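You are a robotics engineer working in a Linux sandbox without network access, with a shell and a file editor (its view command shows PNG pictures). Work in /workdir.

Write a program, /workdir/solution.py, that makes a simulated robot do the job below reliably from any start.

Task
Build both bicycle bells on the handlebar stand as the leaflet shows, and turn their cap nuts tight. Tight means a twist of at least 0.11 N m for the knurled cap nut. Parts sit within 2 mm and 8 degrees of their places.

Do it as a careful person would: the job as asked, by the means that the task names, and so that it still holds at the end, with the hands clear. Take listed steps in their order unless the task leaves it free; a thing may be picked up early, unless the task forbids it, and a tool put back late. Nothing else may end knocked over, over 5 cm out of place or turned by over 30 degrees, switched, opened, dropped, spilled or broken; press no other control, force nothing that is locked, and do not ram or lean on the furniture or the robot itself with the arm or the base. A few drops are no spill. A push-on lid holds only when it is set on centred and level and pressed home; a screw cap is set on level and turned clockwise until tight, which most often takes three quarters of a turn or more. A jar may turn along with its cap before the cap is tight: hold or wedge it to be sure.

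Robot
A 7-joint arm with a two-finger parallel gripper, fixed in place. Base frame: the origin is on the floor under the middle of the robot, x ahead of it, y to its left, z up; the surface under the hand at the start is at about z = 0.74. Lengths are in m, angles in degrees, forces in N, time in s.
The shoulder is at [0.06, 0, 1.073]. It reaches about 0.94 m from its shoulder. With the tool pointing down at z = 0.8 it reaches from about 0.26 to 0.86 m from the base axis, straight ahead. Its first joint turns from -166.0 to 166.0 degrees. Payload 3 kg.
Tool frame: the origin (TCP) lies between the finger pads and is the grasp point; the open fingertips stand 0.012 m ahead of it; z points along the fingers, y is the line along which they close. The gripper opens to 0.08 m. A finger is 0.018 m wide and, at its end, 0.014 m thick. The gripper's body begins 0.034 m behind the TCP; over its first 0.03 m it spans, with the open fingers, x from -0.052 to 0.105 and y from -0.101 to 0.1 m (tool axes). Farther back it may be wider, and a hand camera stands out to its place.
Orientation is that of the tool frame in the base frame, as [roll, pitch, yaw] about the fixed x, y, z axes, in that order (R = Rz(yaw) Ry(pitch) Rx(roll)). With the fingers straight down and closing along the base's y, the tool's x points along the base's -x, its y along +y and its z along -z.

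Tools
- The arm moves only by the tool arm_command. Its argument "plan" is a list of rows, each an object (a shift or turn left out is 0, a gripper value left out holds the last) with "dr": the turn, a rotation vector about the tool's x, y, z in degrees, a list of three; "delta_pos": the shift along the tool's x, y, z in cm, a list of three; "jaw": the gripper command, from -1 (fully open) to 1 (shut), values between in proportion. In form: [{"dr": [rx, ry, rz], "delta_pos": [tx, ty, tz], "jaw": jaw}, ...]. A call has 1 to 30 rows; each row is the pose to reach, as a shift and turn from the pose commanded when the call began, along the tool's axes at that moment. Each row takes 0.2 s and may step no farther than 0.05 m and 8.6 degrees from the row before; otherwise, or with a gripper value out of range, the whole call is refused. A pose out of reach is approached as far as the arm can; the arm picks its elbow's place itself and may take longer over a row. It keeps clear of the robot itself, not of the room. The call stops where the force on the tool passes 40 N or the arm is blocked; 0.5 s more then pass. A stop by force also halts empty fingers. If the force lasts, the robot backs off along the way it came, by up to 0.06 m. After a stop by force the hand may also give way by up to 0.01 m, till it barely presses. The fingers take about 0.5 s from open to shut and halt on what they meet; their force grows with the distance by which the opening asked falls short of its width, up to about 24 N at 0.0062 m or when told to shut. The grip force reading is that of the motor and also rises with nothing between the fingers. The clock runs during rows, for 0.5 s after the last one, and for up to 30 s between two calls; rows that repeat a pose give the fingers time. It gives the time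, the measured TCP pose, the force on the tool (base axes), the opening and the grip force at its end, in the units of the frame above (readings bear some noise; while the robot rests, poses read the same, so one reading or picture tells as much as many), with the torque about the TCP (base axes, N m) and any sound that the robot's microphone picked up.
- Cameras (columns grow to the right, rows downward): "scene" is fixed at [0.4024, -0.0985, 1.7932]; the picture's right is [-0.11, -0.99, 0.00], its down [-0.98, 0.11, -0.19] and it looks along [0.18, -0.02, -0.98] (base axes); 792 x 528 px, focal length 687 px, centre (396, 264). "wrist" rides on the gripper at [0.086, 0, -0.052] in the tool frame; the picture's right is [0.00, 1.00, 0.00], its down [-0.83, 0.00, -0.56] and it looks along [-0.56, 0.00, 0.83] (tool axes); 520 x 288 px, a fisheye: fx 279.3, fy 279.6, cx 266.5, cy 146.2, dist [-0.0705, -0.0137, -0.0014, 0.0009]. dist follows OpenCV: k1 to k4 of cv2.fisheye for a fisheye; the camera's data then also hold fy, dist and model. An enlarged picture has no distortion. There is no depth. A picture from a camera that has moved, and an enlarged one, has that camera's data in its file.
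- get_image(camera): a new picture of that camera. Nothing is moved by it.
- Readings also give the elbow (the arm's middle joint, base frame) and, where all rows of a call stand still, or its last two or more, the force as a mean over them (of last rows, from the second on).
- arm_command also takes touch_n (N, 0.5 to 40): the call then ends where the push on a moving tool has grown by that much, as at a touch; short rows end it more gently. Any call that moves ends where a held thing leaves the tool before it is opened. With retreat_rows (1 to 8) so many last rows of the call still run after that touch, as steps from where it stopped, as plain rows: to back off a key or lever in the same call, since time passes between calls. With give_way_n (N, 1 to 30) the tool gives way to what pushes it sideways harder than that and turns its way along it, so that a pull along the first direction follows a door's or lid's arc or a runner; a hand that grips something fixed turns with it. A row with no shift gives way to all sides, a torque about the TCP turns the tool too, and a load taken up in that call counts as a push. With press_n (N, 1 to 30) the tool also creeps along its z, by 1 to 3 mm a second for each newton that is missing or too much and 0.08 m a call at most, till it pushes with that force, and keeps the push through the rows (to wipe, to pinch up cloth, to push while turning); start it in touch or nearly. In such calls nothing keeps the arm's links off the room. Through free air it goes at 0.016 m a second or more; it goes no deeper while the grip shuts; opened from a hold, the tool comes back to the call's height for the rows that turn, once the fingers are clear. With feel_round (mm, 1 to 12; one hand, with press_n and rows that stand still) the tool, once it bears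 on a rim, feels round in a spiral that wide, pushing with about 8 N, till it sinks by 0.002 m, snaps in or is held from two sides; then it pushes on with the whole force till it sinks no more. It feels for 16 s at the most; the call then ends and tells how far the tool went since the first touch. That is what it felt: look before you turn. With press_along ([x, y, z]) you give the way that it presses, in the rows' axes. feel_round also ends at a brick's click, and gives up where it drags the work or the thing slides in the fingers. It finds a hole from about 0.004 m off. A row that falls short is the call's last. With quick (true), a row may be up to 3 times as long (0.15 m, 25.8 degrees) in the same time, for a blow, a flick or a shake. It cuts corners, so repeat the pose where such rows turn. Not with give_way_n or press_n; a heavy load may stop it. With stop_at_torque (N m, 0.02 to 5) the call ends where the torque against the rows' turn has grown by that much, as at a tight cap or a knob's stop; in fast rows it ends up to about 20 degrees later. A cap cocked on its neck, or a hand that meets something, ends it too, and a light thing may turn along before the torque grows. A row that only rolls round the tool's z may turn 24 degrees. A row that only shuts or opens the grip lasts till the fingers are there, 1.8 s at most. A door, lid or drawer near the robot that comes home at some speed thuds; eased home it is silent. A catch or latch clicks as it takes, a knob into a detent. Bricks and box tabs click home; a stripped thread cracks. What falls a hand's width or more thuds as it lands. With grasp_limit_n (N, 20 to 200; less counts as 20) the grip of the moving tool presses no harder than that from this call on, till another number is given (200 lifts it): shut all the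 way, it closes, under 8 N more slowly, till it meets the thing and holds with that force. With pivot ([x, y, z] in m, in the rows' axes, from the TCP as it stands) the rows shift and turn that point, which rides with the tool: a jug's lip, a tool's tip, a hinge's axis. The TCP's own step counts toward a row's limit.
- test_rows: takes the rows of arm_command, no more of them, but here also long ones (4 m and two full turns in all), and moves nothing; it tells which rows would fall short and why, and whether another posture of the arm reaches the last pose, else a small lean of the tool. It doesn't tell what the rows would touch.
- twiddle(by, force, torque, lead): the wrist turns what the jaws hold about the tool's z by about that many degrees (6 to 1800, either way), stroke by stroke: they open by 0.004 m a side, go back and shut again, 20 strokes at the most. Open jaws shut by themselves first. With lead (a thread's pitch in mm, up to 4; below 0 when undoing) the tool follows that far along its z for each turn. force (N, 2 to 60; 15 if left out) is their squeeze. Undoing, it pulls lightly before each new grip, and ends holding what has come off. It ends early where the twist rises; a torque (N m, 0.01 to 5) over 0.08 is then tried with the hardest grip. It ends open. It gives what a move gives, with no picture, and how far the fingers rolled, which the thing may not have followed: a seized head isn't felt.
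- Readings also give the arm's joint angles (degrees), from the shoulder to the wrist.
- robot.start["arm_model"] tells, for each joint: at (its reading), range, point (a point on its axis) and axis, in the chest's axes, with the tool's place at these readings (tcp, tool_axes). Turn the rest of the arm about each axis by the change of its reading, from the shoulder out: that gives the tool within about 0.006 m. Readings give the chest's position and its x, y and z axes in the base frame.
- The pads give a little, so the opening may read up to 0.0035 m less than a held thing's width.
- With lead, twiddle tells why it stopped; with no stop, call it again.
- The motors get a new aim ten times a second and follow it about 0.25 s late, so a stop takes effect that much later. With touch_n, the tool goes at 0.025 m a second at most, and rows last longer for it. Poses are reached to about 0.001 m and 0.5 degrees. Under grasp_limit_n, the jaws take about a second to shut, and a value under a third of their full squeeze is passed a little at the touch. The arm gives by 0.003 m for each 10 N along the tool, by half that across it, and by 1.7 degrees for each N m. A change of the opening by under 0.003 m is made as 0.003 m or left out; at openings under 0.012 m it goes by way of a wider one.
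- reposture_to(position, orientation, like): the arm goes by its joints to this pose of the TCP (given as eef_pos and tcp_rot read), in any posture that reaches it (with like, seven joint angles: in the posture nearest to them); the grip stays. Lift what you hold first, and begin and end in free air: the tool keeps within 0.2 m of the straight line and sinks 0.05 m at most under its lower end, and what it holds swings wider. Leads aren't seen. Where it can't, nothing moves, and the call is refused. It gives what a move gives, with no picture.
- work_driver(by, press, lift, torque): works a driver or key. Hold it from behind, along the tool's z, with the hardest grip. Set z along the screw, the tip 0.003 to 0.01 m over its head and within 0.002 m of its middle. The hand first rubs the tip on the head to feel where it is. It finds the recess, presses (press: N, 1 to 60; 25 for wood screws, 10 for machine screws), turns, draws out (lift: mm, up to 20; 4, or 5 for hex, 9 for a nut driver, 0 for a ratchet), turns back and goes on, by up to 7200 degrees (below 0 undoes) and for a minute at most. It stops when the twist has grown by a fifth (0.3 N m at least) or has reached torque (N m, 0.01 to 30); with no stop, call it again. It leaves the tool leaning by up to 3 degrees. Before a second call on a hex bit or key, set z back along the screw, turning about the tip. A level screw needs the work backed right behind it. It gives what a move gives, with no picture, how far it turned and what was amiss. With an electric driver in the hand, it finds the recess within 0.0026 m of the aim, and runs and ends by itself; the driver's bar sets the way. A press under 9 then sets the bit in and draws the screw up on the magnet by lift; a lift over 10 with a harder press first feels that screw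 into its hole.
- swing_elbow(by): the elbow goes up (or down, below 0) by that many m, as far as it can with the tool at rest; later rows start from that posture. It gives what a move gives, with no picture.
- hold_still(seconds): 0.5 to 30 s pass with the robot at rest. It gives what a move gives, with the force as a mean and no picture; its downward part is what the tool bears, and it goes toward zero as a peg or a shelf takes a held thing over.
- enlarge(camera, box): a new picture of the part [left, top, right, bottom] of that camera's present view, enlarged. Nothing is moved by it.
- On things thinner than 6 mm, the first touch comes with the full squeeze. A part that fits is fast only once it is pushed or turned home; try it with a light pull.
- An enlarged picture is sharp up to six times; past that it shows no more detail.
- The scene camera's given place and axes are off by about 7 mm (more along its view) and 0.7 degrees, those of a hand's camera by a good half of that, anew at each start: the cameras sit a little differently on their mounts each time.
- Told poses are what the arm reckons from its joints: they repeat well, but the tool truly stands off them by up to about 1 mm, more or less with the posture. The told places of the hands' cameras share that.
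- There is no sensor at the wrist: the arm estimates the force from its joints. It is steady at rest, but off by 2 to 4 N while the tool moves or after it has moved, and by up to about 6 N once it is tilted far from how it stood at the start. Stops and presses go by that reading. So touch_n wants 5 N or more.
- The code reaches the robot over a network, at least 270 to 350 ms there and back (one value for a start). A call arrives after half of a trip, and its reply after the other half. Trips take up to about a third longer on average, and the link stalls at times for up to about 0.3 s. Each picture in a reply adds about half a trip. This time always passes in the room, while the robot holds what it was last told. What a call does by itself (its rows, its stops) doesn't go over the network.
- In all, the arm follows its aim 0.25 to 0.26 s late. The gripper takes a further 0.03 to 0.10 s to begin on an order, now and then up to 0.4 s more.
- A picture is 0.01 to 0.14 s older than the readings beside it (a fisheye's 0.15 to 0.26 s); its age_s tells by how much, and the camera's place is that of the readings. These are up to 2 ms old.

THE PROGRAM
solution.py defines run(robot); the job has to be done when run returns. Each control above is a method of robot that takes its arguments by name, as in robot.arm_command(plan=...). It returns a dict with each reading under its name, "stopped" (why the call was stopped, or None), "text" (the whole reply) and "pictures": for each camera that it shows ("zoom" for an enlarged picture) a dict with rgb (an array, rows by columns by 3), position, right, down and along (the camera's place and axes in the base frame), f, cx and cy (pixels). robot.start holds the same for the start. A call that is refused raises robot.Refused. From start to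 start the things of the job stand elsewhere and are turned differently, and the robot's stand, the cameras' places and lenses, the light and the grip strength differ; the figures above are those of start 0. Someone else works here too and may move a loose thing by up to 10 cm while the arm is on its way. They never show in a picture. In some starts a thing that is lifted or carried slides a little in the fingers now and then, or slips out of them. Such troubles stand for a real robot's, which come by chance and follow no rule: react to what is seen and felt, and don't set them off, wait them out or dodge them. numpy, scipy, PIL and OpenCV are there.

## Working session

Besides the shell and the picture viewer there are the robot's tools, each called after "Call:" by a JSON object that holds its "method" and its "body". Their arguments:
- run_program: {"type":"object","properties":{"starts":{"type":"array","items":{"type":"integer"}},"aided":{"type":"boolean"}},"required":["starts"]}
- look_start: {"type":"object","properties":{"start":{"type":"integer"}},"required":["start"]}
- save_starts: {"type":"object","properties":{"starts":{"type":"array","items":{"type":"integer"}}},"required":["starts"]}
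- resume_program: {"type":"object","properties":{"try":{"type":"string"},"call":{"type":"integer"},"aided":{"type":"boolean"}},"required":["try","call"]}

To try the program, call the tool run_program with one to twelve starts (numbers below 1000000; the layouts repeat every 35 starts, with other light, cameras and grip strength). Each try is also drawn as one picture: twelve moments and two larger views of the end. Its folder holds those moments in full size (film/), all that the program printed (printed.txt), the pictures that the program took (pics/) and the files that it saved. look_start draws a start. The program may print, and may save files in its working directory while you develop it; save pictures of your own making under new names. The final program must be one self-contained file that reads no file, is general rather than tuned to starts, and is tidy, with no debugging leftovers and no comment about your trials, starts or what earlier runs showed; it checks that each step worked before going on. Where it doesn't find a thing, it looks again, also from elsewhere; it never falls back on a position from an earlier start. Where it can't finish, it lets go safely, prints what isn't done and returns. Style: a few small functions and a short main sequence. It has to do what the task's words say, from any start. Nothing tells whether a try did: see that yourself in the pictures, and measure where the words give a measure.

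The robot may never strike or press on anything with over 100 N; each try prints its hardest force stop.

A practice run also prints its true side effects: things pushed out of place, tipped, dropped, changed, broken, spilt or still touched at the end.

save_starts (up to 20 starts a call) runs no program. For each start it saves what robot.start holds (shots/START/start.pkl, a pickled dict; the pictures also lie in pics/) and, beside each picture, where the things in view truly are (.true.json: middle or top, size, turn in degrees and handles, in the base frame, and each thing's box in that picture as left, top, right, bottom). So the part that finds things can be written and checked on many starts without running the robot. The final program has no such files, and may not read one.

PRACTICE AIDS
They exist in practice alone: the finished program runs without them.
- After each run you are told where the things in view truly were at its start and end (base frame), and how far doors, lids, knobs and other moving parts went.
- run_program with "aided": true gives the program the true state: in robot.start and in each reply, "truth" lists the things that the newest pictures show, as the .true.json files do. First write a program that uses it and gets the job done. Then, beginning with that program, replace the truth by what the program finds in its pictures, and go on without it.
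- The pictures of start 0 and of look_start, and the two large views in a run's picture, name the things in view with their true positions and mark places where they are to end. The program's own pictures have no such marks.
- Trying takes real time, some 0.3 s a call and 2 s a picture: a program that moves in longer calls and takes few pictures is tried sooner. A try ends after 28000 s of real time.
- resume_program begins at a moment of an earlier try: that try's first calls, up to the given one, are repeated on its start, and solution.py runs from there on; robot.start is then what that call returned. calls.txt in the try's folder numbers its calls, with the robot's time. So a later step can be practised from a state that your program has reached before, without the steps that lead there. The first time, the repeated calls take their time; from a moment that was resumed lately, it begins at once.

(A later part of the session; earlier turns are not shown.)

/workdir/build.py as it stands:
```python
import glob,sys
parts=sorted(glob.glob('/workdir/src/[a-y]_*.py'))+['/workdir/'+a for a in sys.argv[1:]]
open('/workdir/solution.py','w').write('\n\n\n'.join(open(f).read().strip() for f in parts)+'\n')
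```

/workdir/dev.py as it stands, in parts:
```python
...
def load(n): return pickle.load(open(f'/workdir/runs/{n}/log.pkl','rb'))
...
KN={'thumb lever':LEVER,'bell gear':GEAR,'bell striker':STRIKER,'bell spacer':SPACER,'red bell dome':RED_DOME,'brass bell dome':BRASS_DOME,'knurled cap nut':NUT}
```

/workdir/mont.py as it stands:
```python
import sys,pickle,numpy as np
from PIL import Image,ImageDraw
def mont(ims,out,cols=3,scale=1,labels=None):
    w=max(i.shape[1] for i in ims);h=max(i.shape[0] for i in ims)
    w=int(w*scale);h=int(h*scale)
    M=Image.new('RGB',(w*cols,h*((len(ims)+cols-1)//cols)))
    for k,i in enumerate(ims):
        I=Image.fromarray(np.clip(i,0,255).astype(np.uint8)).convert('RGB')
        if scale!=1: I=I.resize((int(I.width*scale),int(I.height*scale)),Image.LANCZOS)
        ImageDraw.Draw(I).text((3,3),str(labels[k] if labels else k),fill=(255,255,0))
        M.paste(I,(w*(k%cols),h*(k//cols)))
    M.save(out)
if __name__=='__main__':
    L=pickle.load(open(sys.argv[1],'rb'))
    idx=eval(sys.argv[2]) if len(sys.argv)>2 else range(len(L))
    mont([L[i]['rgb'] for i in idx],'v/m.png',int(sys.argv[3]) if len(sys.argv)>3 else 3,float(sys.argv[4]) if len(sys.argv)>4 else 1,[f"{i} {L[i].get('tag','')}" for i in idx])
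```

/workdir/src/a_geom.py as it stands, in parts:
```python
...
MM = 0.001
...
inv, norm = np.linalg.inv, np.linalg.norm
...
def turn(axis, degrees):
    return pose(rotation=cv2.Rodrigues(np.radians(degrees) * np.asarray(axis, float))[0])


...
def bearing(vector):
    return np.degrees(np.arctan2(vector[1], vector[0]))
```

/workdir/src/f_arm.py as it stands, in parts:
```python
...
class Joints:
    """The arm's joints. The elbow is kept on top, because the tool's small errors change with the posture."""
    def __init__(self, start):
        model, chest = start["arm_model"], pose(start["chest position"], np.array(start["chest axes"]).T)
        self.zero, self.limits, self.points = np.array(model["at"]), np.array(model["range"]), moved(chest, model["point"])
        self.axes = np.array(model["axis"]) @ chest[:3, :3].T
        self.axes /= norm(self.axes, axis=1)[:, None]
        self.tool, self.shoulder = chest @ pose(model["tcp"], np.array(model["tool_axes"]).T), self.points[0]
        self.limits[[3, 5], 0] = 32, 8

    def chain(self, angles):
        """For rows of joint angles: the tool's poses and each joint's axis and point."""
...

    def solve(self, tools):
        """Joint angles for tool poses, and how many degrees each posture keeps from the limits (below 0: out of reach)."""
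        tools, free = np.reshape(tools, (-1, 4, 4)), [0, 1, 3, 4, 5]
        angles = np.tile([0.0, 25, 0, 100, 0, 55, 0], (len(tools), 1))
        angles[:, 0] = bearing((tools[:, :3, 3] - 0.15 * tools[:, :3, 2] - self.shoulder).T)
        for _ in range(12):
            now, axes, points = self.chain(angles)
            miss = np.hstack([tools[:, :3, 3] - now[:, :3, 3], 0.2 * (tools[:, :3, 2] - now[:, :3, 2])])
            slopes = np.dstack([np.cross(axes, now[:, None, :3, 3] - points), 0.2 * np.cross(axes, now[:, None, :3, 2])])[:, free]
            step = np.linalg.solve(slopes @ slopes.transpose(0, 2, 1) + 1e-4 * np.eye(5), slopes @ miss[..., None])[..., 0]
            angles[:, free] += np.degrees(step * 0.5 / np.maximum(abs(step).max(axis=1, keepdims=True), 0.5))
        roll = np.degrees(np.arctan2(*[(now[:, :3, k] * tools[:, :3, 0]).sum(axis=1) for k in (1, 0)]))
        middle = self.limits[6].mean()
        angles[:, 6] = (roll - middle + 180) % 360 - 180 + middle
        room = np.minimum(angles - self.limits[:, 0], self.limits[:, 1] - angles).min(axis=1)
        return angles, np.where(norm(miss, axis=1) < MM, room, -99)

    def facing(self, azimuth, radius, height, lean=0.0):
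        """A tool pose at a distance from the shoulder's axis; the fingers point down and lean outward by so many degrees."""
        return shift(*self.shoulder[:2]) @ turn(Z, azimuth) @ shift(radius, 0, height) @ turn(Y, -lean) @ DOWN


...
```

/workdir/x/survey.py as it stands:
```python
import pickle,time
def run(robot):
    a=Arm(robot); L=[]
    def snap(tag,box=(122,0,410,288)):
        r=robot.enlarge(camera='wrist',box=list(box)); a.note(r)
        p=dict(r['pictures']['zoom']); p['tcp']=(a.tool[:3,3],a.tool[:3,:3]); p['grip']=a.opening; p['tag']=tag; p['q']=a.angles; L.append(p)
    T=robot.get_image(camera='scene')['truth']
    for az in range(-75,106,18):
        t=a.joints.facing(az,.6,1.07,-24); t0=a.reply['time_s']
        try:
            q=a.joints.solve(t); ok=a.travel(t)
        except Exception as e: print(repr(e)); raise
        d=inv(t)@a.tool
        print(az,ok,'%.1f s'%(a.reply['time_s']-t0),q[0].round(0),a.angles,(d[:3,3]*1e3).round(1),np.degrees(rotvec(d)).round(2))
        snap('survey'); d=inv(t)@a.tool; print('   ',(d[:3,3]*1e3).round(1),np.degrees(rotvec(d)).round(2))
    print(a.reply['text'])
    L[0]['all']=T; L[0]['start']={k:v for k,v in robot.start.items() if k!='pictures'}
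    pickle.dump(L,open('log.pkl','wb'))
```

```bash
cd /workdir; export OMP_NUM_THREADS=1 OPENBLAS_NUM_THREADS=1; python - <<'E'
import re
s=open('src/f_arm.py').read()
a=s.index('    def solve(self, tools):'); b=s.index('    def facing(')
s=s[:a]+'''    def descend(self, tools, swivel, wrist):
        """Joint angles that reach the poses with the third joint at swivel, and their room to the limits in degrees."""
        angles, free = np.tile([0.0, 30, swivel, 100, wrist, 50, 0], (len(tools), 1)), [0, 1, 3, 4, 5]
        angles[:, 0] = bearing((tools[:, :3, 3] - 0.15 * tools[:, :3, 2] - self.shoulder).T) - 0.6 * swivel
        for _ in range(12):
            now, axes, points = self.chain(angles)
            miss = np.hstack([tools[:, :3, 3] - now[:, :3, 3], 0.2 * (tools[:, :3, 2] - now[:, :3, 2])])
            slopes = np.dstack([np.cross(axes, now[:, None, :3, 3] - points), 0.2 * np.cross(axes, now[:, None, :3, 2])])[:, free]
            step = np.linalg.solve(slopes @ slopes.transpose(0, 2, 1) + 2e-5 * np.eye(5), slopes @ miss[..., None])[..., 0]
            angles[:, free] += np.degrees(step * 0.5 / np.maximum(abs(step).max(axis=1, keepdims=True), 0.5))
        roll = np.degrees(np.arctan2(*[(now[:, :3, k] * tools[:, :3, 0]).sum(axis=1) for k in (1, 0)]))
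        middle = self.limits[6].mean()
        angles[:, 6] = (roll - middle + 180) % 360 - 180 + middle
        room = np.minimum(angles - self.limits[:, 0], self.limits[:, 1] - angles).min(axis=1)
        return angles, np.where(norm(miss, axis=1) < 0.5 * MM, room, -99)

    def solve(self, tools):
        """Joint angles for tool poses and how awkward each posture is: 0 for an easy one, infinite if out of reach."""
        tools = np.reshape(tools, (-1, 4, 4))
        best, strain = np.zeros((len(tools), 7)), np.full(len(tools), np.inf)
        for swivel, wrist in ((0, 0), (25, -90), (-25, 90), (50, -100), (-50, 100)):
            todo = np.flatnonzero(strain > abs(swivel) / 40)
            angles, room = self.descend(tools[todo], swivel, wrist)
            cost = np.where(room > 0, abs(swivel) / 40 + np.maximum(0, 1 - room / 15) ** 2 * 2, np.inf)
            better = cost < strain[todo]
            best[todo[better]], strain[todo[better]] = angles[better], cost[better]
        return best, strain

'''+s[b:]
s=s.replace("self.limits[[3, 5], 0] = 32, 8","self.limits[[3, 5], 0] = 28, 6")
open('src/f_arm.py','w').write(s)
E
cat > t1.py <<'E'
from dev import *
import json
d=pickle.load(open('shots/0/start.pkl','rb')); J=Joints(d)
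for r,z,l in ((.79,.76,0),(.8,.76,0),(.83,.76,15),(.86,.76,25),(.86,.76,30),(.88,.76,40),(.885,.76,47),(.43,.76,0),(.45,.76,0),(.5,.76,30),(.55,.76,50),(.7,.76,45),(.8,.76,45)):
    t=J.facing(20,r,z,l); q,m=J.solve(t); print(r,z,l,q.round(),m,abs(J.chain(q)[0][0]-t).max().round(4))
T=[J.facing(20,.6,.76)@turn(Z,y)@turn(Y,50) for y in range(0,360,30)]
q,m=J.solve(T); print(np.c_[q.round(),m],abs(J.chain(q)[0]-T).max())
t0=time.time(); J.solve(T*100); print(time.time()-t0); t0=time.time(); J.solve(T[0]); print(time.time()-t0)
for s in range(35):
    t=json.load(open(f'shots/{s}/pics/000_scene.true.json'))['things']
    for x in t:
        r=np.hypot(x['centre'][0]-.06,x['centre'][1])
        if x['name'] in KN and r>.81: print(s,x['name'],'%.3f'%r,x['centre'][2],'tilt',x['tilt'],'relyaw',round(x['yaw']-bearing([x['centre'][0]-.06,x['centre'][1]]))%360)
E
python t1.py; python build.py x/survey.py
```

```text
0.79 0.76 0 [[20. 74.  0. 45.  0. 61.  0.]] [0.] 0.0
0.8 0.76 0 [[0. 0. 0. 0. 0. 0. 0.]] [inf] 2.0
0.83 0.76 15 [[20. 74.  0. 50.  0. 41.  0.]] [0.] 0.0
0.86 0.76 25 [[20. 79.  0. 44.  0. 32.  0.]] [0.] 0.0
0.86 0.76 30 [[20. 77.  0. 51.  0. 22.  0.]] [0.] 0.0
0.88 0.76 40 [[20. 83.  0. 44.  0. 13.  0.]] [0.57] 0.0
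0.885 0.76 47 [[ 31.  92. -25.  34.  50.  11. -23.]] [1.472] 0.0
0.43 0.76 0 [[ 54.  27. -25. 145.  46.  15. -34.]] [0.906] 0.0
0.45 0.76 0 [[ 53.  28. -25. 141.  43.  17. -31.]] [0.762] 0.0
0.5 0.76 30 [[ -43.   49.   50.  133. -132.   26.   97.]] [1.25] 0.0001
0.55 0.76 50 [[0. 0. 0. 0. 0. 0. 0.]] [inf] 1.6428
0.7 0.76 45 [[ -29.   70.   50.   98. -138.   25.   91.]] [1.25] 0.0001
0.8 0.76 45 [[ -18.   81.   50.   73. -118.   21.   67.]] [1.25] 0.0001
[[  20.      75.       0.      44.       0.     111.       0.       0.   ]
 [  13.      67.       0.      59.      18.     101.      19.       0.   ]
 [   9.      56.       0.      82.      36.      82.      31.       0.   ]
 [   8.      47.       0.     101.      58.      62.      36.       0.   ]
 [  12.      40.       0.     114.      89.      45.      34.       0.   ]
 [  17.      38.       0.     118.     129.      32.      24.       0.   ]
 [  77.      59.     -50.     120.     161.      33.      62.       2.547]
 [  23.      38.       0.     118.    -129.      32.     -24.       0.   ]
 [  28.      40.       0.     114.     -89.      45.     -34.       0.   ]
 [  32.      47.       0.     101.     -58.      62.     -36.       0.   ]
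 [  31.      56.       0.      82.     -36.      82.     -31.       0.   ]
 [  26.      67.       0.      59.     -18.     101.     -19.       0.   ]] 4.743218675307137e-05
0.0654454231262207
0.018081188201904297
0 brass bell dome 0.813 0.76 tilt 18 relyaw 242
1 brass bell dome 0.841 0.758 tilt 13 relyaw 215
4 knurled cap nut 0.856 0.756 tilt 0 relyaw 155
4 knurled cap nut 0.833 0.756 tilt 0 relyaw 126
6 thumb lever 0.817 0.746 tilt 90 relyaw 70
10 knurled cap nut 0.841 0.747 tilt 89 relyaw 51
10 knurled cap nut 0.839 0.756 tilt 0 relyaw 302
11 knurled cap nut 0.859 0.756 tilt 0 relyaw 111
18 bell striker 0.812 0.755 tilt 0 relyaw 13
18 brass bell dome 0.891 0.759 tilt 17 relyaw 316
21 red bell dome 0.817 0.761 tilt 0 relyaw 359
21 thumb lever 0.861 0.76 tilt 33 relyaw 111
24 knurled cap nut 0.854 0.746 tilt 180 relyaw 71
26 knurled cap nut 0.839 0.756 tilt 0 relyaw 212
26 knurled cap nut 0.842 0.756 tilt 0 relyaw 318
28 red bell dome 0.840 0.761 tilt 0 relyaw 335
29 knurled cap nut 0.841 0.756 tilt 0 relyaw 146
```

Call:
{"method": "run_program", "body": {"starts": [0,1,4,7,18,19,21,23,25,31,33,34], "aided": true}}

```text
start 0: the program crashed; ended at 5 s after 3 calls; force stops 0; side effects: none; picture: runs/008_start0/film.png
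truly, at the start (base frame, m): bell stand middle [0.659, -0.195, 0.791], turned 31.0 degrees; thumb lever middle [0.695, -0.027, 0.758], turned 46.0 degrees; bell gear middle [0.525, 0.073, 0.744], turned -17.0 degrees; bell striker middle [0.58, -0.024, 0.755], turned 24.0 degrees; bell spacer middle [0.487, 0.009, 0.744], turned 173.0 degrees; red bell dome middle [0.679, -0.403, 0.76], turned -107.0 degrees; thumb lever middle [0.628, 0.175, 0.746], turned -5.0 degrees; bell gear middle [0.631, 0.076, 0.754], turned 162.0 degrees; bell striker middle [0.578, 0.119, 0.755], turned 169.0 degrees; bell spacer middle [0.722, 0.145, 0.744], turned -27.0 degrees; brass bell dome middle [0.659, -0.55, 0.76], turned -161.0 degrees; knurled cap nut middle [0.634, -0.481, 0.756], turned 170.0 degrees; knurled cap nut middle [0.596, -0.537, 0.756], turned 179.0 degrees; bell works board middle [0.62, 0.05, 0.748], turned -90.0 degrees; orange t-shirt middle [0.779, 0.27, 0.772], its own corners (two of the hem, then the upper outer ends) [[0.764, 0.355, 0.742], [0.783, 0.278, 0.741], [0.681, 0.221, 0.741], [0.853, 0.326, 0.741]], the middle of its top edge [0.751, 0.18, 0.742], 21% lying open
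truly, at the end (base frame, m): bell stand middle [0.659, -0.195, 0.791], turned 31.0 degrees; thumb lever middle [0.695, -0.027, 0.758], turned 46.0 degrees; bell gear middle [0.525, 0.073, 0.744], turned -17.0 degrees; bell striker middle [0.58, -0.024, 0.755], turned 24.0 degrees; bell spacer middle [0.487, 0.009, 0.744], turned 173.0 degrees; red bell dome middle [0.679, -0.403, 0.76], turned -107.0 degrees; thumb lever middle [0.628, 0.175, 0.746], turned -5.0 degrees; bell gear middle [0.631, 0.076, 0.754], turned 162.0 degrees; bell striker middle [0.578, 0.119, 0.755], turned 169.0 degrees; bell spacer middle [0.722, 0.145, 0.744], turned -27.0 degrees; brass bell dome middle [0.659, -0.55, 0.76], turned -161.0 degrees; knurled cap nut middle [0.634, -0.481, 0.756], turned 170.0 degrees; knurled cap nut middle [0.596, -0.537, 0.756], turned 179.0 degrees
-75 True 4.4 s [[-75.  26.   0.  80.   0.  98.   0.]] [-73.4  26.   -2.2  79.9   0.9  98.2  -0.7] [-0.3 -0.7  0.1] [-0.16  0.1  -0.09]
Traceback (most recent call last):
  File "solution.py", line 570, in run
    snap('survey'); d=inv(t)@a.tool; print('   ',(d[:3,3]*1e3).round(1),np.degrees(rotvec(d)).round(2))
    ~~~~^^^^^^^^^^
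  File "solution.py", line 560, in snap
    r=robot.enlarge(camera='wrist',box=list(box)); a.note(r)
                                                   ~~~~~~^^^
  File "solution.py", line 521, in note
    self.tool = pose(reply["eef_pos"], Rotation.from_euler("xyz", reply["tcp_rot"], degrees=True).as_matrix())
                     ~~~~~^^^^^^^^^^^
KeyError: 'eef_pos'

start 1: the program crashed; ended at 4 s after 3 calls; force stops 1, the hardest at 151 N; side effects: none; picture: runs/008_start1/film.png
truly, at the start (base frame, m): bell stand middle [0.548, 0.417, 0.791], turned 30.0 degrees; thumb lever middle [0.55, 0.585, 0.746], turned 51.0 degrees; bell gear middle [0.37, 0.554, 0.754], turned 101.0 degrees; bell striker middle [0.306, 0.504, 0.745], turned 171.0 degrees; bell spacer middle [0.358, 0.602, 0.754], turned 52.0 degrees; red bell dome middle [0.753, 0.177, 0.761], turned -168.0 degrees; thumb lever middle [0.365, 0.662, 0.758], turned 22.0 degrees; bell gear middle [0.399, 0.618, 0.754], turned 4.0 degrees; bell striker middle [0.453, 0.619, 0.755], turned -135.0 degrees; bell spacer middle [0.342, 0.706, 0.744], turned 102.0 degrees; brass bell dome middle [0.859, 0.261, 0.758], turned -127.0 degrees; knurled cap nut middle [0.837, 0.189, 0.746], turned 48.0 degrees; knurled cap nut middle [0.786, 0.302, 0.756], turned 112.0 degrees; dome board middle [0.754, 0.259, 0.745], turned -47.0 degrees
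truly, at the end (base frame, m): bell stand middle [0.548, 0.417, 0.791], turned 30.0 degrees; thumb lever middle [0.55, 0.585, 0.746], turned 51.0 degrees; bell gear middle [0.37, 0.554, 0.754], turned 101.0 degrees; bell striker middle [0.306, 0.504, 0.745], turned 171.0 degrees; bell spacer middle [0.358, 0.602, 0.754], turned 52.0 degrees; red bell dome middle [0.753, 0.177, 0.761], turned -168.0 degrees; thumb lever middle [0.365, 0.662, 0.758], turned 22.0 degrees; bell gear middle [0.399, 0.618, 0.754], turned 4.0 degrees; bell striker middle [0.453, 0.619, 0.755], turned -135.0 degrees; bell spacer middle [0.342, 0.706, 0.744], turned 102.0 degrees; brass bell dome middle [0.859, 0.261, 0.758], turned -127.0 degrees; knurled cap nut middle [0.837, 0.189, 0.746], turned 48.0 degrees; knurled cap nut middle [0.786, 0.302, 0.756], turned 112.0 degrees
-75 False 3.1 s [[-75.  26.   0.  80.   0.  98.   0.]] [-40.    8.5  -1.3 104.8   0.4  81.4   4.5] [136.1 304.2  54.5] [ 10.45  -9.51 -27.34]
Traceback (most recent call last):
  File "solution.py", line 570, in run
    snap('survey'); d=inv(t)@a.tool; print('   ',(d[:3,3]*1e3).round(1),np.degrees(rotvec(d)).round(2))
    ~~~~^^^^^^^^^^
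  File "solution.py", line 560, in snap
    r=robot.enlarge(camera='wrist',box=list(box)); a.note(r)
                                                   ~~~~~~^^^
  File "solution.py", line 521, in note
    self.tool = pose(reply["eef_pos"], Rotation.from_euler("xyz", reply["tcp_rot"], degrees=True).as_matrix())
                     ~~~~~^^^^^^^^^^^
KeyError: 'eef_pos'

start 4: the program crashed; ended at 5 s after 3 calls; force stops 0; side effects: none; picture: runs/008_start4/film.png
truly, at the start (base frame, m): bell stand middle [0.707, -0.037, 0.791], turned 32.0 degrees; thumb lever middle [0.72, 0.257, 0.758], turned 5.0 degrees; bell gear middle [0.714, 0.132, 0.754], turned -158.0 degrees; bell striker middle [0.719, 0.188, 0.755], turned -2.0 degrees; bell spacer middle [0.641, 0.225, 0.744], turned -177.0 degrees; red bell dome middle [0.696, -0.39, 0.758], turned -148.0 degrees; thumb lever middle [0.845, 0.183, 0.758], turned -33.0 degrees; bell gear middle [0.702, 0.288, 0.754], turned 103.0 degrees; bell striker middle [0.742, 0.088, 0.746], turned 13.0 degrees; bell spacer middle [0.777, 0.135, 0.754], turned -142.0 degrees; brass bell dome middle [0.755, -0.292, 0.761], turned 60.0 degrees; knurled cap nut middle [0.828, -0.379, 0.756], turned 129.0 degrees; knurled cap nut middle [0.834, -0.308, 0.756], turned 104.0 degrees
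truly, at the end (base frame, m): bell stand middle [0.707, -0.037, 0.791], turned 32.0 degrees; thumb lever middle [0.72, 0.257, 0.758], turned 5.0 degrees; bell gear middle [0.714, 0.132, 0.754], turned -158.0 degrees; bell striker middle [0.719, 0.188, 0.755], turned -2.0 degrees; bell spacer middle [0.641, 0.225, 0.744], turned -177.0 degrees; red bell dome middle [0.696, -0.39, 0.758], turned -148.0 degrees; thumb lever middle [0.845, 0.183, 0.758], turned -33.0 degrees; bell gear middle [0.702, 0.288, 0.754], turned 103.0 degrees; bell striker middle [0.742, 0.088, 0.746], turned 13.0 degrees; bell spacer middle [0.777, 0.135, 0.754], turned -142.0 degrees; brass bell dome middle [0.755, -0.292, 0.761], turned 60.0 degrees; knurled cap nut middle [0.828, -0.379, 0.756], turned 129.0 degrees; knurled cap nut middle [0.834, -0.308, 0.756], turned 104.0 degrees
-75 False 4.4 s [[-75.  26.   0.  80.   0.  98.   0.]] [-70.6  21.7  -1.3  86.    1.1  95.8  -0.2] [17.8 35.8  4.7] [ 0.59 -0.48 -2.93]
Traceback (most recent call last):
  File "solution.py", line 570, in run
    snap('survey'); d=inv(t)@a.tool; print('   ',(d[:3,3]*1e3).round(1),np.degrees(rotvec(d)).round(2))
    ~~~~^^^^^^^^^^
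  File "solution.py", line 560, in snap
    r=robot.enlarge(camera='wrist',box=list(box)); a.note(r)
                                                   ~~~~~~^^^
  File "solution.py", line 521, in note
    self.tool = pose(reply["eef_pos"], Rotation.from_euler("xyz", reply["tcp_rot"], degrees=True).as_matrix())
                     ~~~~~^^^^^^^^^^^
KeyError: 'eef_pos'

start 7: the program crashed; ended at 1 s after 3 calls; force stops 0; side effects: none; picture: runs/008_start7/film.png
truly, at the start (base frame, m): bell stand middle [0.588, 0.41, 0.791], turned 49.0 degrees; thumb lever middle [0.252, 0.55, 0.746], turned -118.0 degrees; bell gear middle [0.411, 0.493, 0.754], turned 146.0 degrees; bell striker middle [0.271, 0.451, 0.745], turned 144.0 degrees; bell spacer middle [0.356, 0.419, 0.744], turned 172.0 degrees; red bell dome middle [0.793, 0.276, 0.759], turned -161.0 degrees; thumb lever middle [0.408, 0.6, 0.758], turned 157.0 degrees; bell gear middle [0.31, 0.582, 0.754], turned -18.0 degrees; bell striker middle [0.446, 0.524, 0.755], turned -70.0 degrees; bell spacer middle [0.37, 0.578, 0.754], turned 129.0 degrees; brass bell dome middle [0.682, 0.222, 0.76], turned 151.0 degrees; knurled cap nut middle [0.82, 0.199, 0.756], turned -80.0 degrees; knurled cap nut middle [0.75, 0.098, 0.756], turned -97.0 degrees
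truly, at the end (base frame, m): bell stand middle [0.588, 0.41, 0.791], turned 49.0 degrees; thumb lever middle [0.252, 0.55, 0.746], turned -118.0 degrees; bell gear middle [0.411, 0.493, 0.754], turned 146.0 degrees; bell striker middle [0.271, 0.451, 0.745], turned 144.0 degrees; bell spacer middle [0.356, 0.419, 0.744], turned 172.0 degrees; red bell dome middle [0.793, 0.276, 0.759], turned -161.0 degrees; thumb lever middle [0.408, 0.6, 0.758], turned 157.0 degrees; bell gear middle [0.31, 0.582, 0.754], turned -18.0 degrees; bell striker middle [0.446, 0.524, 0.755], turned -70.0 degrees; bell spacer middle [0.37, 0.578, 0.754], turned 129.0 degrees; brass bell dome middle [0.682, 0.222, 0.76], turned 151.0 degrees; knurled cap nut middle [0.82, 0.199, 0.756], turned -80.0 degrees; knurled cap nut middle [0.75, 0.098, 0.756], turned -97.0 degrees
-75 False 0.0 s [[-75.  26.   0.  80.  -0.  98.   0.]] [ 67.  -30.1  24.3 147.2  13.6  61.4  81.8] [893.1  80.7 404.7] [ 15.69 -20.45 -73.83]
Traceback (most recent call last):
  File "solution.py", line 570, in run
    snap('survey'); d=inv(t)@a.tool; print('   ',(d[:3,3]*1e3).round(1),np.degrees(rotvec(d)).round(2))
    ~~~~^^^^^^^^^^
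  File "solution.py", line 560, in snap
    r=robot.enlarge(camera='wrist',box=list(box)); a.note(r)
                                                   ~~~~~~^^^
  File "solution.py", line 521, in note
    self.tool = pose(reply["eef_pos"], Rotation.from_euler("xyz", reply["tcp_rot"], degrees=True).as_matrix())
                     ~~~~~^^^^^^^^^^^
KeyError: 'eef_pos'

start 18: the program crashed; ended at 6 s after 3 calls; force stops 0; side effects: none; picture: runs/008_start18/film.png
truly, at the start (base frame, m): bell stand middle [0.599, 0.493, 0.791], turned 31.0 degrees; thumb lever middle [0.475, 0.546, 0.758], turned -108.0 degrees; bell gear middle [0.376, 0.495, 0.744], turned 133.0 degrees; bell striker middle [0.343, 0.606, 0.745], turned -149.0 degrees; bell spacer middle [0.345, 0.522, 0.744], turned -79.0 degrees; red bell dome middle [0.7, 0.277, 0.758], turned 46.0 degrees; thumb lever middle [0.375, 0.707, 0.758], turned 99.0 degrees; bell gear middle [0.511, 0.583, 0.754], turned 53.0 degrees; bell striker middle [0.491, 0.688, 0.755], turned 71.0 degrees; bell spacer middle [0.328, 0.69, 0.744], turned -13.0 degrees; brass bell dome middle [0.896, 0.309, 0.759], turned -24.0 degrees; knurled cap nut middle [0.793, 0.206, 0.756], turned -142.0 degrees; knurled cap nut middle [0.726, 0.343, 0.746], turned -67.0 degrees; bell works board middle [0.438, 0.651, 0.748], turned -45.0 degrees
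truly, at the end (base frame, m): bell stand middle [0.599, 0.493, 0.791], turned 31.0 degrees; thumb lever middle [0.475, 0.546, 0.758], turned -108.0 degrees; bell gear middle [0.376, 0.495, 0.744], turned 133.0 degrees; bell striker middle [0.343, 0.606, 0.745], turned -149.0 degrees; bell spacer middle [0.345, 0.522, 0.744], turned -79.0 degrees; red bell dome middle [0.7, 0.277, 0.758], turned 46.0 degrees; thumb lever middle [0.375, 0.707, 0.758], turned 99.0 degrees; bell gear middle [0.511, 0.583, 0.754], turned 53.0 degrees; bell striker middle [0.491, 0.688, 0.755], turned 71.0 degrees; bell spacer middle [0.328, 0.69, 0.744], turned -13.0 degrees; brass bell dome middle [0.896, 0.309, 0.759], turned -24.0 degrees; knurled cap nut middle [0.793, 0.206, 0.756], turned -142.0 degrees; knurled cap nut middle [0.726, 0.343, 0.746], turned -67.0 degrees
-75 False 5.5 s [[-75.  26.   0.  80.   0.  98.  -0.]] [-37.2   5.5  -5.1 100.9   3.8 115.7  15.1] [252.9 245.9  37.8] [ 16.95  16.32 -13.48]
Traceback (most recent call last):
  File "solution.py", line 570, in run
    snap('survey'); d=inv(t)@a.tool; print('   ',(d[:3,3]*1e3).round(1),np.degrees(rotvec(d)).round(2))
    ~~~~^^^^^^^^^^
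  File "solution.py", line 560, in snap
    r=robot.enlarge(camera='wrist',box=list(box)); a.note(r)
                                                   ~~~~~~^^^
  File "solution.py", line 521, in note
    self.tool = pose(reply["eef_pos"], Rotation.from_euler("xyz", reply["tcp_rot"], degrees=True).as_matrix())
                     ~~~~~^^^^^^^^^^^
KeyError: 'eef_pos'

start 19: the program crashed; ended at 5 s after 3 calls; force stops 0; side effects: none; picture: runs/008_start19/film.png
truly, at the start (base frame, m): bell stand middle [0.47, 0.409, 0.791], turned -40.0 degrees; thumb lever middle [0.359, 0.609, 0.758], turned -46.0 degrees; bell gear middle [0.219, 0.551, 0.744], turned -170.0 degrees; bell striker middle [0.293, 0.468, 0.745], turned 46.0 degrees; bell spacer middle [0.336, 0.563, 0.754], turned 111.0 degrees; red bell dome middle [0.671, 0.36, 0.758], turned 141.0 degrees; thumb lever middle [0.345, 0.705, 0.758], turned 107.0 degrees; bell gear middle [0.245, 0.679, 0.744], turned -50.0 degrees; bell striker middle [0.41, 0.653, 0.745], turned 125.0 degrees; bell spacer middle [0.383, 0.546, 0.754], turned -86.0 degrees; brass bell dome middle [0.583, 0.27, 0.757], turned 149.0 degrees; knurled cap nut middle [0.752, 0.202, 0.756], turned 144.0 degrees; knurled cap nut middle [0.716, 0.25, 0.756], turned 158.0 degrees; bell works board middle [0.332, 0.607, 0.748], turned -48.0 degrees; dome board middle [0.693, 0.255, 0.745], turned -45.0 degrees; bell leaflet middle [0.729, 0.621, 0.873], turned -47.0 degrees
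truly, at the end (base frame, m): bell stand middle [0.47, 0.409, 0.791], turned -40.0 degrees; thumb lever middle [0.359, 0.609, 0.758], turned -46.0 degrees; bell gear middle [0.219, 0.551, 0.744], turned -170.0 degrees; bell striker middle [0.293, 0.468, 0.745], turned 46.0 degrees; bell spacer middle [0.336, 0.563, 0.754], turned 111.0 degrees; red bell dome middle [0.671, 0.36, 0.758], turned 141.0 degrees; thumb lever middle [0.345, 0.705, 0.758], turned 107.0 degrees; bell gear middle [0.245, 0.679, 0.744], turned -50.0 degrees; bell striker middle [0.41, 0.653, 0.745], turned 125.0 degrees; bell spacer middle [0.383, 0.546, 0.754], turned -86.0 degrees; brass bell dome middle [0.583, 0.27, 0.757], turned 149.0 degrees; knurled cap nut middle [0.752, 0.202, 0.756], turned 144.0 degrees; knurled cap nut middle [0.716, 0.25, 0.756], turned 158.0 degrees
-75 False 4.7 s [[-75.  26.   0.  80.  -0.  98.   0.]] [-36.9   8.7  -2.4 102.5  -1.8  95.6   6.4] [179.  287.8  60.6] [ 17.39   1.03 -25.66]
Traceback (most recent call last):
  File "solution.py", line 570, in run
    snap('survey'); d=inv(t)@a.tool; print('   ',(d[:3,3]*1e3).round(1),np.degrees(rotvec(d)).round(2))
    ~~~~^^^^^^^^^^
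  File "solution.py", line 560, in snap
    r=robot.enlarge(camera='wrist',box=list(box)); a.note(r)
                                                   ~~~~~~^^^
  File "solution.py", line 521, in note
    self.tool = pose(reply["eef_pos"], Rotation.from_euler("xyz", reply["tcp_rot"], degrees=True).as_matrix())
                     ~~~~~^^^^^^^^^^^
KeyError: 'eef_pos'

start 21: the program crashed; ended at 5 s after 3 calls; force stops 1, the hardest at 68 N; side effects: none; picture: runs/008_start21/film.png
truly, at the start (base frame, m): bell stand middle [0.559, 0.47, 0.791], turned -170.0 degrees; thumb lever middle [0.326, 0.72, 0.758], turned 163.0 degrees; bell gear middle [0.372, 0.667, 0.754], turned 141.0 degrees; bell striker middle [0.349, 0.628, 0.746], turned -43.0 degrees; bell spacer middle [0.323, 0.567, 0.744], turned 122.0 degrees; red bell dome middle [0.778, 0.39, 0.761], turned 28.0 degrees; thumb lever middle [0.395, 0.793, 0.76], turned 178.0 degrees; bell gear middle [0.447, 0.693, 0.755], turned 57.0 degrees; bell striker middle [0.45, 0.608, 0.755], turned 142.0 degrees; bell spacer middle [0.39, 0.712, 0.754], turned 26.0 degrees; brass bell dome middle [0.705, 0.323, 0.761], turned 133.0 degrees; knurled cap nut middle [0.807, 0.295, 0.756], turned -82.0 degrees; knurled cap nut middle [0.681, 0.398, 0.746], turned -144.0 degrees
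truly, at the end (base frame, m): bell stand middle [0.559, 0.47, 0.791], turned -170.0 degrees; thumb lever middle [0.326, 0.72, 0.758], turned 163.0 degrees; bell gear middle [0.372, 0.667, 0.754], turned 141.0 degrees; bell striker middle [0.349, 0.628, 0.746], turned -43.0 degrees; bell spacer middle [0.323, 0.567, 0.744], turned 122.0 degrees; red bell dome middle [0.778, 0.39, 0.761], turned 28.0 degrees; thumb lever middle [0.395, 0.793, 0.76], turned 178.0 degrees; bell gear middle [0.447, 0.693, 0.755], turned 57.0 degrees; bell striker middle [0.45, 0.608, 0.755], turned 142.0 degrees; bell spacer middle [0.39, 0.712, 0.754], turned 26.0 degrees; brass bell dome middle [0.705, 0.323, 0.761], turned 133.0 degrees; knurled cap nut middle [0.807, 0.295, 0.756], turned -82.0 degrees; knurled cap nut middle [0.681, 0.398, 0.746], turned -144.0 degrees
-75 False 4.5 s [[-75.  26.   0.  80.  -0.  98.   0.]] [-45.7  16.7 -14.6 102.   10.2 107.8   2.4] [139.9 156.6  97. ] [ 2.53 22.27 -8.95]
Traceback (most recent call last):
  File "solution.py", line 570, in run
    snap('survey'); d=inv(t)@a.tool; print('   ',(d[:3,3]*1e3).round(1),np.degrees(rotvec(d)).round(2))
    ~~~~^^^^^^^^^^
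  File "solution.py", line 560, in snap
    r=robot.enlarge(camera='wrist',box=list(box)); a.note(r)
                                                   ~~~~~~^^^
  File "solution.py", line 521, in note
    self.tool = pose(reply["eef_pos"], Rotation.from_euler("xyz", reply["tcp_rot"], degrees=True).as_matrix())
                     ~~~~~^^^^^^^^^^^
KeyError: 'eef_pos'

start 23: the program crashed; ended at 5 s after 3 calls; force stops 1, the hardest at 76 N; side effects: none; picture: runs/008_start23/film.png
truly, at the start (base frame, m): bell stand middle [0.455, 0.425, 0.791], turned -38.0 degrees; thumb lever middle [0.209, 0.722, 0.758], turned 107.0 degrees; bell gear middle [0.217, 0.526, 0.744], turned -66.0 degrees; bell striker middle [0.299, 0.609, 0.755], turned -133.0 degrees; bell spacer middle [0.182, 0.559, 0.744], turned -107.0 degrees; red bell dome middle [0.658, 0.397, 0.757], turned 0.0 degrees; thumb lever middle [0.282, 0.727, 0.758], turned 47.0 degrees; bell gear middle [0.429, 0.632, 0.744], turned -166.0 degrees; bell striker middle [0.173, 0.662, 0.745], turned -69.0 degrees; bell spacer middle [0.364, 0.614, 0.754], turned 30.0 degrees; brass bell dome middle [0.583, 0.313, 0.761], turned 133.0 degrees; knurled cap nut middle [0.651, 0.274, 0.756], turned -139.0 degrees; knurled cap nut middle [0.716, 0.245, 0.756], turned 85.0 degrees; bell works board middle [0.301, 0.659, 0.748], turned -43.0 degrees
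truly, at the end (base frame, m): bell stand middle [0.455, 0.425, 0.791], turned -38.0 degrees; thumb lever middle [0.209, 0.722, 0.758], turned 107.0 degrees; bell gear middle [0.217, 0.526, 0.744], turned -66.0 degrees; bell striker middle [0.299, 0.609, 0.755], turned -133.0 degrees; bell spacer middle [0.182, 0.559, 0.744], turned -107.0 degrees; red bell dome middle [0.658, 0.397, 0.757], turned 0.0 degrees; thumb lever middle [0.282, 0.727, 0.758], turned 47.0 degrees; bell gear middle [0.429, 0.632, 0.744], turned -166.0 degrees; bell striker middle [0.173, 0.662, 0.745], turned -69.0 degrees; bell spacer middle [0.364, 0.614, 0.754], turned 30.0 degrees; brass bell dome middle [0.583, 0.313, 0.761], turned 133.0 degrees; knurled cap nut middle [0.651, 0.274, 0.756], turned -139.0 degrees; knurled cap nut middle [0.716, 0.245, 0.756], turned 85.0 degrees
-75 False 4.4 s [[-75.  26.   0.  80.   0.  98.  -0.]] [-30.3   1.2  -9.5 108.5   4.5 114.9  18.3] [285.7 243.1  64.5] [ 18.81  18.21 -12.31]
Traceback (most recent call last):
  File "solution.py", line 570, in run
    snap('survey'); d=inv(t)@a.tool; print('   ',(d[:3,3]*1e3).round(1),np.degrees(rotvec(d)).round(2))
    ~~~~^^^^^^^^^^
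  File "solution.py", line 560, in snap
    r=robot.enlarge(camera='wrist',box=list(box)); a.note(r)
                                                   ~~~~~~^^^
  File "solution.py", line 521, in note
    self.tool = pose(reply["eef_pos"], Rotation.from_euler("xyz", reply["tcp_rot"], degrees=True).as_matrix())
                     ~~~~~^^^^^^^^^^^
KeyError: 'eef_pos'

start 25: the program crashed; ended at 5 s after 3 calls; force stops 0; side effects: none; picture: runs/008_start25/film.png
truly, at the start (base frame, m): bell stand middle [0.675, -0.063, 0.791], turned -62.0 degrees; thumb lever middle [0.58, 0.277, 0.754], turned -155.0 degrees; bell gear middle [0.538, 0.22, 0.744], turned 52.0 degrees; bell striker middle [0.584, 0.148, 0.746], turned -132.0 degrees; bell spacer middle [0.54, 0.132, 0.744], turned -66.0 degrees; red bell dome middle [0.714, -0.302, 0.761], turned 61.0 degrees; thumb lever middle [0.661, 0.259, 0.758], turned -134.0 degrees; bell gear middle [0.729, 0.202, 0.754], turned -48.0 degrees; bell striker middle [0.661, 0.081, 0.745], turned 18.0 degrees; bell spacer middle [0.708, 0.125, 0.754], turned 90.0 degrees; brass bell dome middle [0.631, -0.287, 0.761], turned -5.0 degrees; knurled cap nut middle [0.585, -0.389, 0.747], turned 168.0 degrees; knurled cap nut middle [0.586, -0.223, 0.746], turned 96.0 degrees; bell works board middle [0.67, 0.2, 0.748], turned -90.0 degrees
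truly, at the end (base frame, m): bell stand middle [0.675, -0.063, 0.791], turned -62.0 degrees; thumb lever middle [0.58, 0.277, 0.754], turned -155.0 degrees; bell gear middle [0.538, 0.22, 0.744], turned 52.0 degrees; bell striker middle [0.584, 0.148, 0.746], turned -132.0 degrees; bell spacer middle [0.54, 0.132, 0.744], turned -66.0 degrees; red bell dome middle [0.714, -0.302, 0.761], turned 61.0 degrees; thumb lever middle [0.661, 0.259, 0.758], turned -134.0 degrees; bell gear middle [0.729, 0.202, 0.754], turned -48.0 degrees; bell striker middle [0.661, 0.081, 0.745], turned 18.0 degrees; bell spacer middle [0.708, 0.125, 0.754], turned 90.0 degrees; brass bell dome middle [0.631, -0.287, 0.761], turned -5.0 degrees; knurled cap nut middle [0.585, -0.389, 0.747], turned 168.0 degrees; knurled cap nut middle [0.586, -0.223, 0.746], turned 96.0 degrees
-75 False 4.6 s [[-75.  26.   0.  80.  -0.  98.   0.]] [-70.2  21.7  -1.9  86.1   1.1  95.6  -0.1] [17.6 35.1  5.1] [ 0.8  -0.69 -2.75]
Traceback (most recent call last):
  File "solution.py", line 570, in run
    snap('survey'); d=inv(t)@a.tool; print('   ',(d[:3,3]*1e3).round(1),np.degrees(rotvec(d)).round(2))
    ~~~~^^^^^^^^^^
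  File "solution.py", line 560, in snap
    r=robot.enlarge(camera='wrist',box=list(box)); a.note(r)
                                                   ~~~~~~^^^
  File "solution.py", line 521, in note
    self.tool = pose(reply["eef_pos"], Rotation.from_euler("xyz", reply["tcp_rot"], degrees=True).as_matrix())
                     ~~~~~^^^^^^^^^^^
KeyError: 'eef_pos'

start 31: the program crashed; ended at 4 s after 3 calls; force stops 0; side effects: none; picture: runs/008_start31/film.png
truly, at the start (base frame, m): bell stand middle [0.585, -0.287, 0.791], turned 167.0 degrees; thumb lever middle [0.568, 0.135, 0.758], turned -97.0 degrees; bell gear middle [0.487, -0.018, 0.744], turned 128.0 degrees; bell striker middle [0.552, -0.014, 0.755], turned 83.0 degrees; bell spacer middle [0.496, 0.079, 0.744], turned -96.0 degrees; red bell dome middle [0.683, -0.511, 0.761], turned 153.0 degrees; thumb lever middle [0.619, 0.085, 0.758], turned 146.0 degrees; bell gear middle [0.608, -0.061, 0.744], turned 159.0 degrees; bell striker middle [0.676, 0.066, 0.755], turned -106.0 degrees; bell spacer middle [0.626, 0.149, 0.754], turned -7.0 degrees; brass bell dome middle [0.582, -0.425, 0.761], turned 90.0 degrees; knurled cap nut middle [0.59, -0.48, 0.756], turned 18.0 degrees; knurled cap nut middle [0.548, -0.565, 0.747], turned -173.0 degrees; dome board middle [0.62, -0.46, 0.745], turned -90.0 degrees
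truly, at the end (base frame, m): bell stand middle [0.585, -0.287, 0.791], turned 167.0 degrees; thumb lever middle [0.568, 0.135, 0.758], turned -97.0 degrees; bell gear middle [0.487, -0.018, 0.744], turned 128.0 degrees; bell striker middle [0.552, -0.014, 0.755], turned 83.0 degrees; bell spacer middle [0.496, 0.079, 0.744], turned -96.0 degrees; red bell dome middle [0.683, -0.511, 0.761], turned 153.0 degrees; thumb lever middle [0.619, 0.085, 0.758], turned 146.0 degrees; bell gear middle [0.608, -0.061, 0.744], turned 159.0 degrees; bell striker middle [0.676, 0.066, 0.755], turned -106.0 degrees; bell spacer middle [0.626, 0.149, 0.754], turned -7.0 degrees; brass bell dome middle [0.582, -0.425, 0.761], turned 90.0 degrees; knurled cap nut middle [0.59, -0.48, 0.756], turned 18.0 degrees; knurled cap nut middle [0.548, -0.565, 0.747], turned -173.0 degrees
-75 True 2.9 s [[-75.  26.   0.  80.   0.  98.  -0.]] [-73.6  25.7  -1.9  80.5   0.6  97.8  -0.5] [ 0.2 -0.5  0.5] [ 0.  -0.1  0. ]
Traceback (most recent call last):
  File "solution.py", line 570, in run
    snap('survey'); d=inv(t)@a.tool; print('   ',(d[:3,3]*1e3).round(1),np.degrees(rotvec(d)).round(2))
    ~~~~^^^^^^^^^^
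  File "solution.py", line 560, in snap
    r=robot.enlarge(camera='wrist',box=list(box)); a.note(r)
                                                   ~~~~~~^^^
  File "solution.py", line 521, in note
    self.tool = pose(reply["eef_pos"], Rotation.from_euler("xyz", reply["tcp_rot"], degrees=True).as_matrix())
                     ~~~~~^^^^^^^^^^^
KeyError: 'eef_pos'

start 33: the program crashed; ended at 5 s after 3 calls; force stops 0; side effects: none; picture: runs/008_start33/film.png
truly, at the start (base frame, m): bell stand middle [0.611, 0.369, 0.791], turned 157.0 degrees; thumb lever middle [0.333, 0.56, 0.758], turned 45.0 degrees; bell gear middle [0.368, 0.526, 0.754], turned 135.0 degrees; bell striker middle [0.341, 0.396, 0.745], turned 107.0 degrees; bell spacer middle [0.408, 0.459, 0.754], turned -142.0 degrees; red bell dome middle [0.754, 0.245, 0.761], turned 135.0 degrees; thumb lever middle [0.27, 0.571, 0.754], turned -164.0 degrees; bell gear middle [0.489, 0.478, 0.745], turned -140.0 degrees; bell striker middle [0.453, 0.549, 0.755], turned -135.0 degrees; bell spacer middle [0.392, 0.624, 0.754], turned 52.0 degrees; brass bell dome middle [0.701, 0.191, 0.761], turned 135.0 degrees; knurled cap nut middle [0.781, 0.172, 0.756], turned -166.0 degrees; knurled cap nut middle [0.803, 0.137, 0.756], turned 39.0 degrees; bell works board middle [0.403, 0.544, 0.748], turned -45.0 degrees; dome board middle [0.752, 0.193, 0.745], turned -45.0 degrees
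truly, at the end (base frame, m): bell stand middle [0.611, 0.369, 0.791], turned 157.0 degrees; thumb lever middle [0.333, 0.56, 0.758], turned 45.0 degrees; bell gear middle [0.368, 0.526, 0.754], turned 135.0 degrees; bell striker middle [0.341, 0.396, 0.745], turned 107.0 degrees; bell spacer middle [0.408, 0.459, 0.754], turned -142.0 degrees; red bell dome middle [0.754, 0.245, 0.761], turned 135.0 degrees; thumb lever middle [0.27, 0.571, 0.754], turned -164.0 degrees; bell gear middle [0.489, 0.478, 0.745], turned -140.0 degrees; bell striker middle [0.453, 0.549, 0.755], turned -135.0 degrees; bell spacer middle [0.392, 0.624, 0.754], turned 52.0 degrees; brass bell dome middle [0.701, 0.191, 0.761], turned 135.0 degrees; knurled cap nut middle [0.781, 0.172, 0.756], turned -166.0 degrees; knurled cap nut middle [0.803, 0.137, 0.756], turned 39.0 degrees
-75 True 4.7 s [[-75.  26.   0.  80.  -0.  98.   0.]] [-71.7  25.9  -4.4  80.2   1.6  98.1  -1. ] [ 0.1 -0.4 -0.1] [-0.14 -0.    0.09]
Traceback (most recent call last):
  File "solution.py", line 570, in run
    snap('survey'); d=inv(t)@a.tool; print('   ',(d[:3,3]*1e3).round(1),np.degrees(rotvec(d)).round(2))
    ~~~~^^^^^^^^^^
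  File "solution.py", line 560, in snap
    r=robot.enlarge(camera='wrist',box=list(box)); a.note(r)
                                                   ~~~~~~^^^
  File "solution.py", line 521, in note
    self.tool = pose(reply["eef_pos"], Rotation.from_euler("xyz", reply["tcp_rot"], degrees=True).as_matrix())
                     ~~~~~^^^^^^^^^^^
KeyError: 'eef_pos'

start 34: the program crashed; ended at 4 s after 3 calls; force stops 1, the hardest at 60 N; side effects: none; picture: runs/008_start34/film.png
truly, at the start (base frame, m): bell stand middle [0.685, -0.047, 0.791], turned -161.0 degrees; thumb lever middle [0.659, 0.343, 0.758], turned -26.0 degrees; bell gear middle [0.595, 0.204, 0.744], turned -32.0 degrees; bell striker middle [0.666, 0.2, 0.755], turned 145.0 degrees; bell spacer middle [0.699, 0.278, 0.754], turned 111.0 degrees; red bell dome middle [0.773, -0.319, 0.759], turned 93.0 degrees; thumb lever middle [0.793, 0.232, 0.754], turned -177.0 degrees; bell gear middle [0.74, 0.14, 0.744], turned -177.0 degrees; bell striker middle [0.655, 0.138, 0.746], turned 177.0 degrees; bell spacer middle [0.78, 0.331, 0.754], turned -86.0 degrees; brass bell dome middle [0.692, -0.254, 0.761], turned -10.0 degrees; knurled cap nut middle [0.645, -0.311, 0.756], turned 135.0 degrees; knurled cap nut middle [0.78, -0.15, 0.746], turned -42.0 degrees; dome board middle [0.711, -0.252, 0.745], turned -94.0 degrees
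truly, at the end (base frame, m): bell stand middle [0.685, -0.047, 0.791], turned -161.0 degrees; thumb lever middle [0.659, 0.343, 0.758], turned -26.0 degrees; bell gear middle [0.595, 0.204, 0.744], turned -32.0 degrees; bell striker middle [0.666, 0.2, 0.755], turned 145.0 degrees; bell spacer middle [0.699, 0.278, 0.754], turned 111.0 degrees; red bell dome middle [0.773, -0.319, 0.759], turned 93.0 degrees; thumb lever middle [0.793, 0.232, 0.754], turned -177.0 degrees; bell gear middle [0.74, 0.14, 0.744], turned -177.0 degrees; bell striker middle [0.655, 0.138, 0.746], turned 177.0 degrees; bell spacer middle [0.78, 0.331, 0.754], turned -86.0 degrees; brass bell dome middle [0.692, -0.254, 0.761], turned -10.0 degrees; knurled cap nut middle [0.645, -0.311, 0.756], turned 135.0 degrees; knurled cap nut middle [0.78, -0.15, 0.746], turned -42.0 degrees
-75 False 3.5 s [[-75.  26.   0.  80.   0.  98.   0.]] [-60.5  19.1  -6.5  87.8  -1.   93.1  -3.4] [27.4 82.1 -8.2] [  6.15  -4.17 -10.23]
Traceback (most recent call last):
  File "solution.py", line 570, in run
    snap('survey'); d=inv(t)@a.tool; print('   ',(d[:3,3]*1e3).round(1),np.degrees(rotvec(d)).round(2))
    ~~~~^^^^^^^^^^
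  File "solution.py", line 560, in snap
    r=robot.enlarge(camera='wrist',box=list(box)); a.note(r)
                                                   ~~~~~~^^^
  File "solution.py", line 521, in note
    self.tool = pose(reply["eef_pos"], Rotation.from_euler("xyz", reply["tcp_rot"], degrees=True).as_matrix())
                     ~~~~~^^^^^^^^^^^
KeyError: 'eef_pos'
```

```bash
cd /workdir
ls runs/008_start1 runs/008_start1/film | head -30; python - <<'E'
from PIL import Image
import glob
from mont import mont
import numpy as np
ims=[]
for s in (1,34,21,23,4,18):
    f=sorted(glob.glob(f'runs/008_start{s}/film/*'))
    ims.append(np.array(Image.open(f[-1]).convert('RGB')))
print(f,ims[0].shape)
mont(ims,'v/m.png',3,520/ims[0].shape[1])
E
```

```text
runs/008_start1:
calls.txt
film
film.png
pics
printed.txt
solution.py

runs/008_start1/film:
00_0s.png
01_0s.png
02_0s.png
03_0s.png
04_0s.png
05_0s.png
06_0s.png
07_0s.png
08_0s.png
09_4s.png
10_4s.png
11_4s.png
['runs/008_start18/film/00_0s.png', 'runs/008_start18/film/01_0s.png', 'runs/008_start18/film/02_0s.png', 'runs/008_start18/film/03_0s.png', 'runs/008_start18/film/04_0s.png', 'runs/008_start18/film/05_0s.png', 'runs/008_start18/film/06_6s.png', 'runs/008_start18/film/07_6s.png', 'runs/008_start18/film/08_6s.png', 'runs/008_start18/film/09_6s.png', 'runs/008_start18/film/10_6s.png', 'runs/008_start18/film/11_6s.png'] (400, 640, 3)
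```

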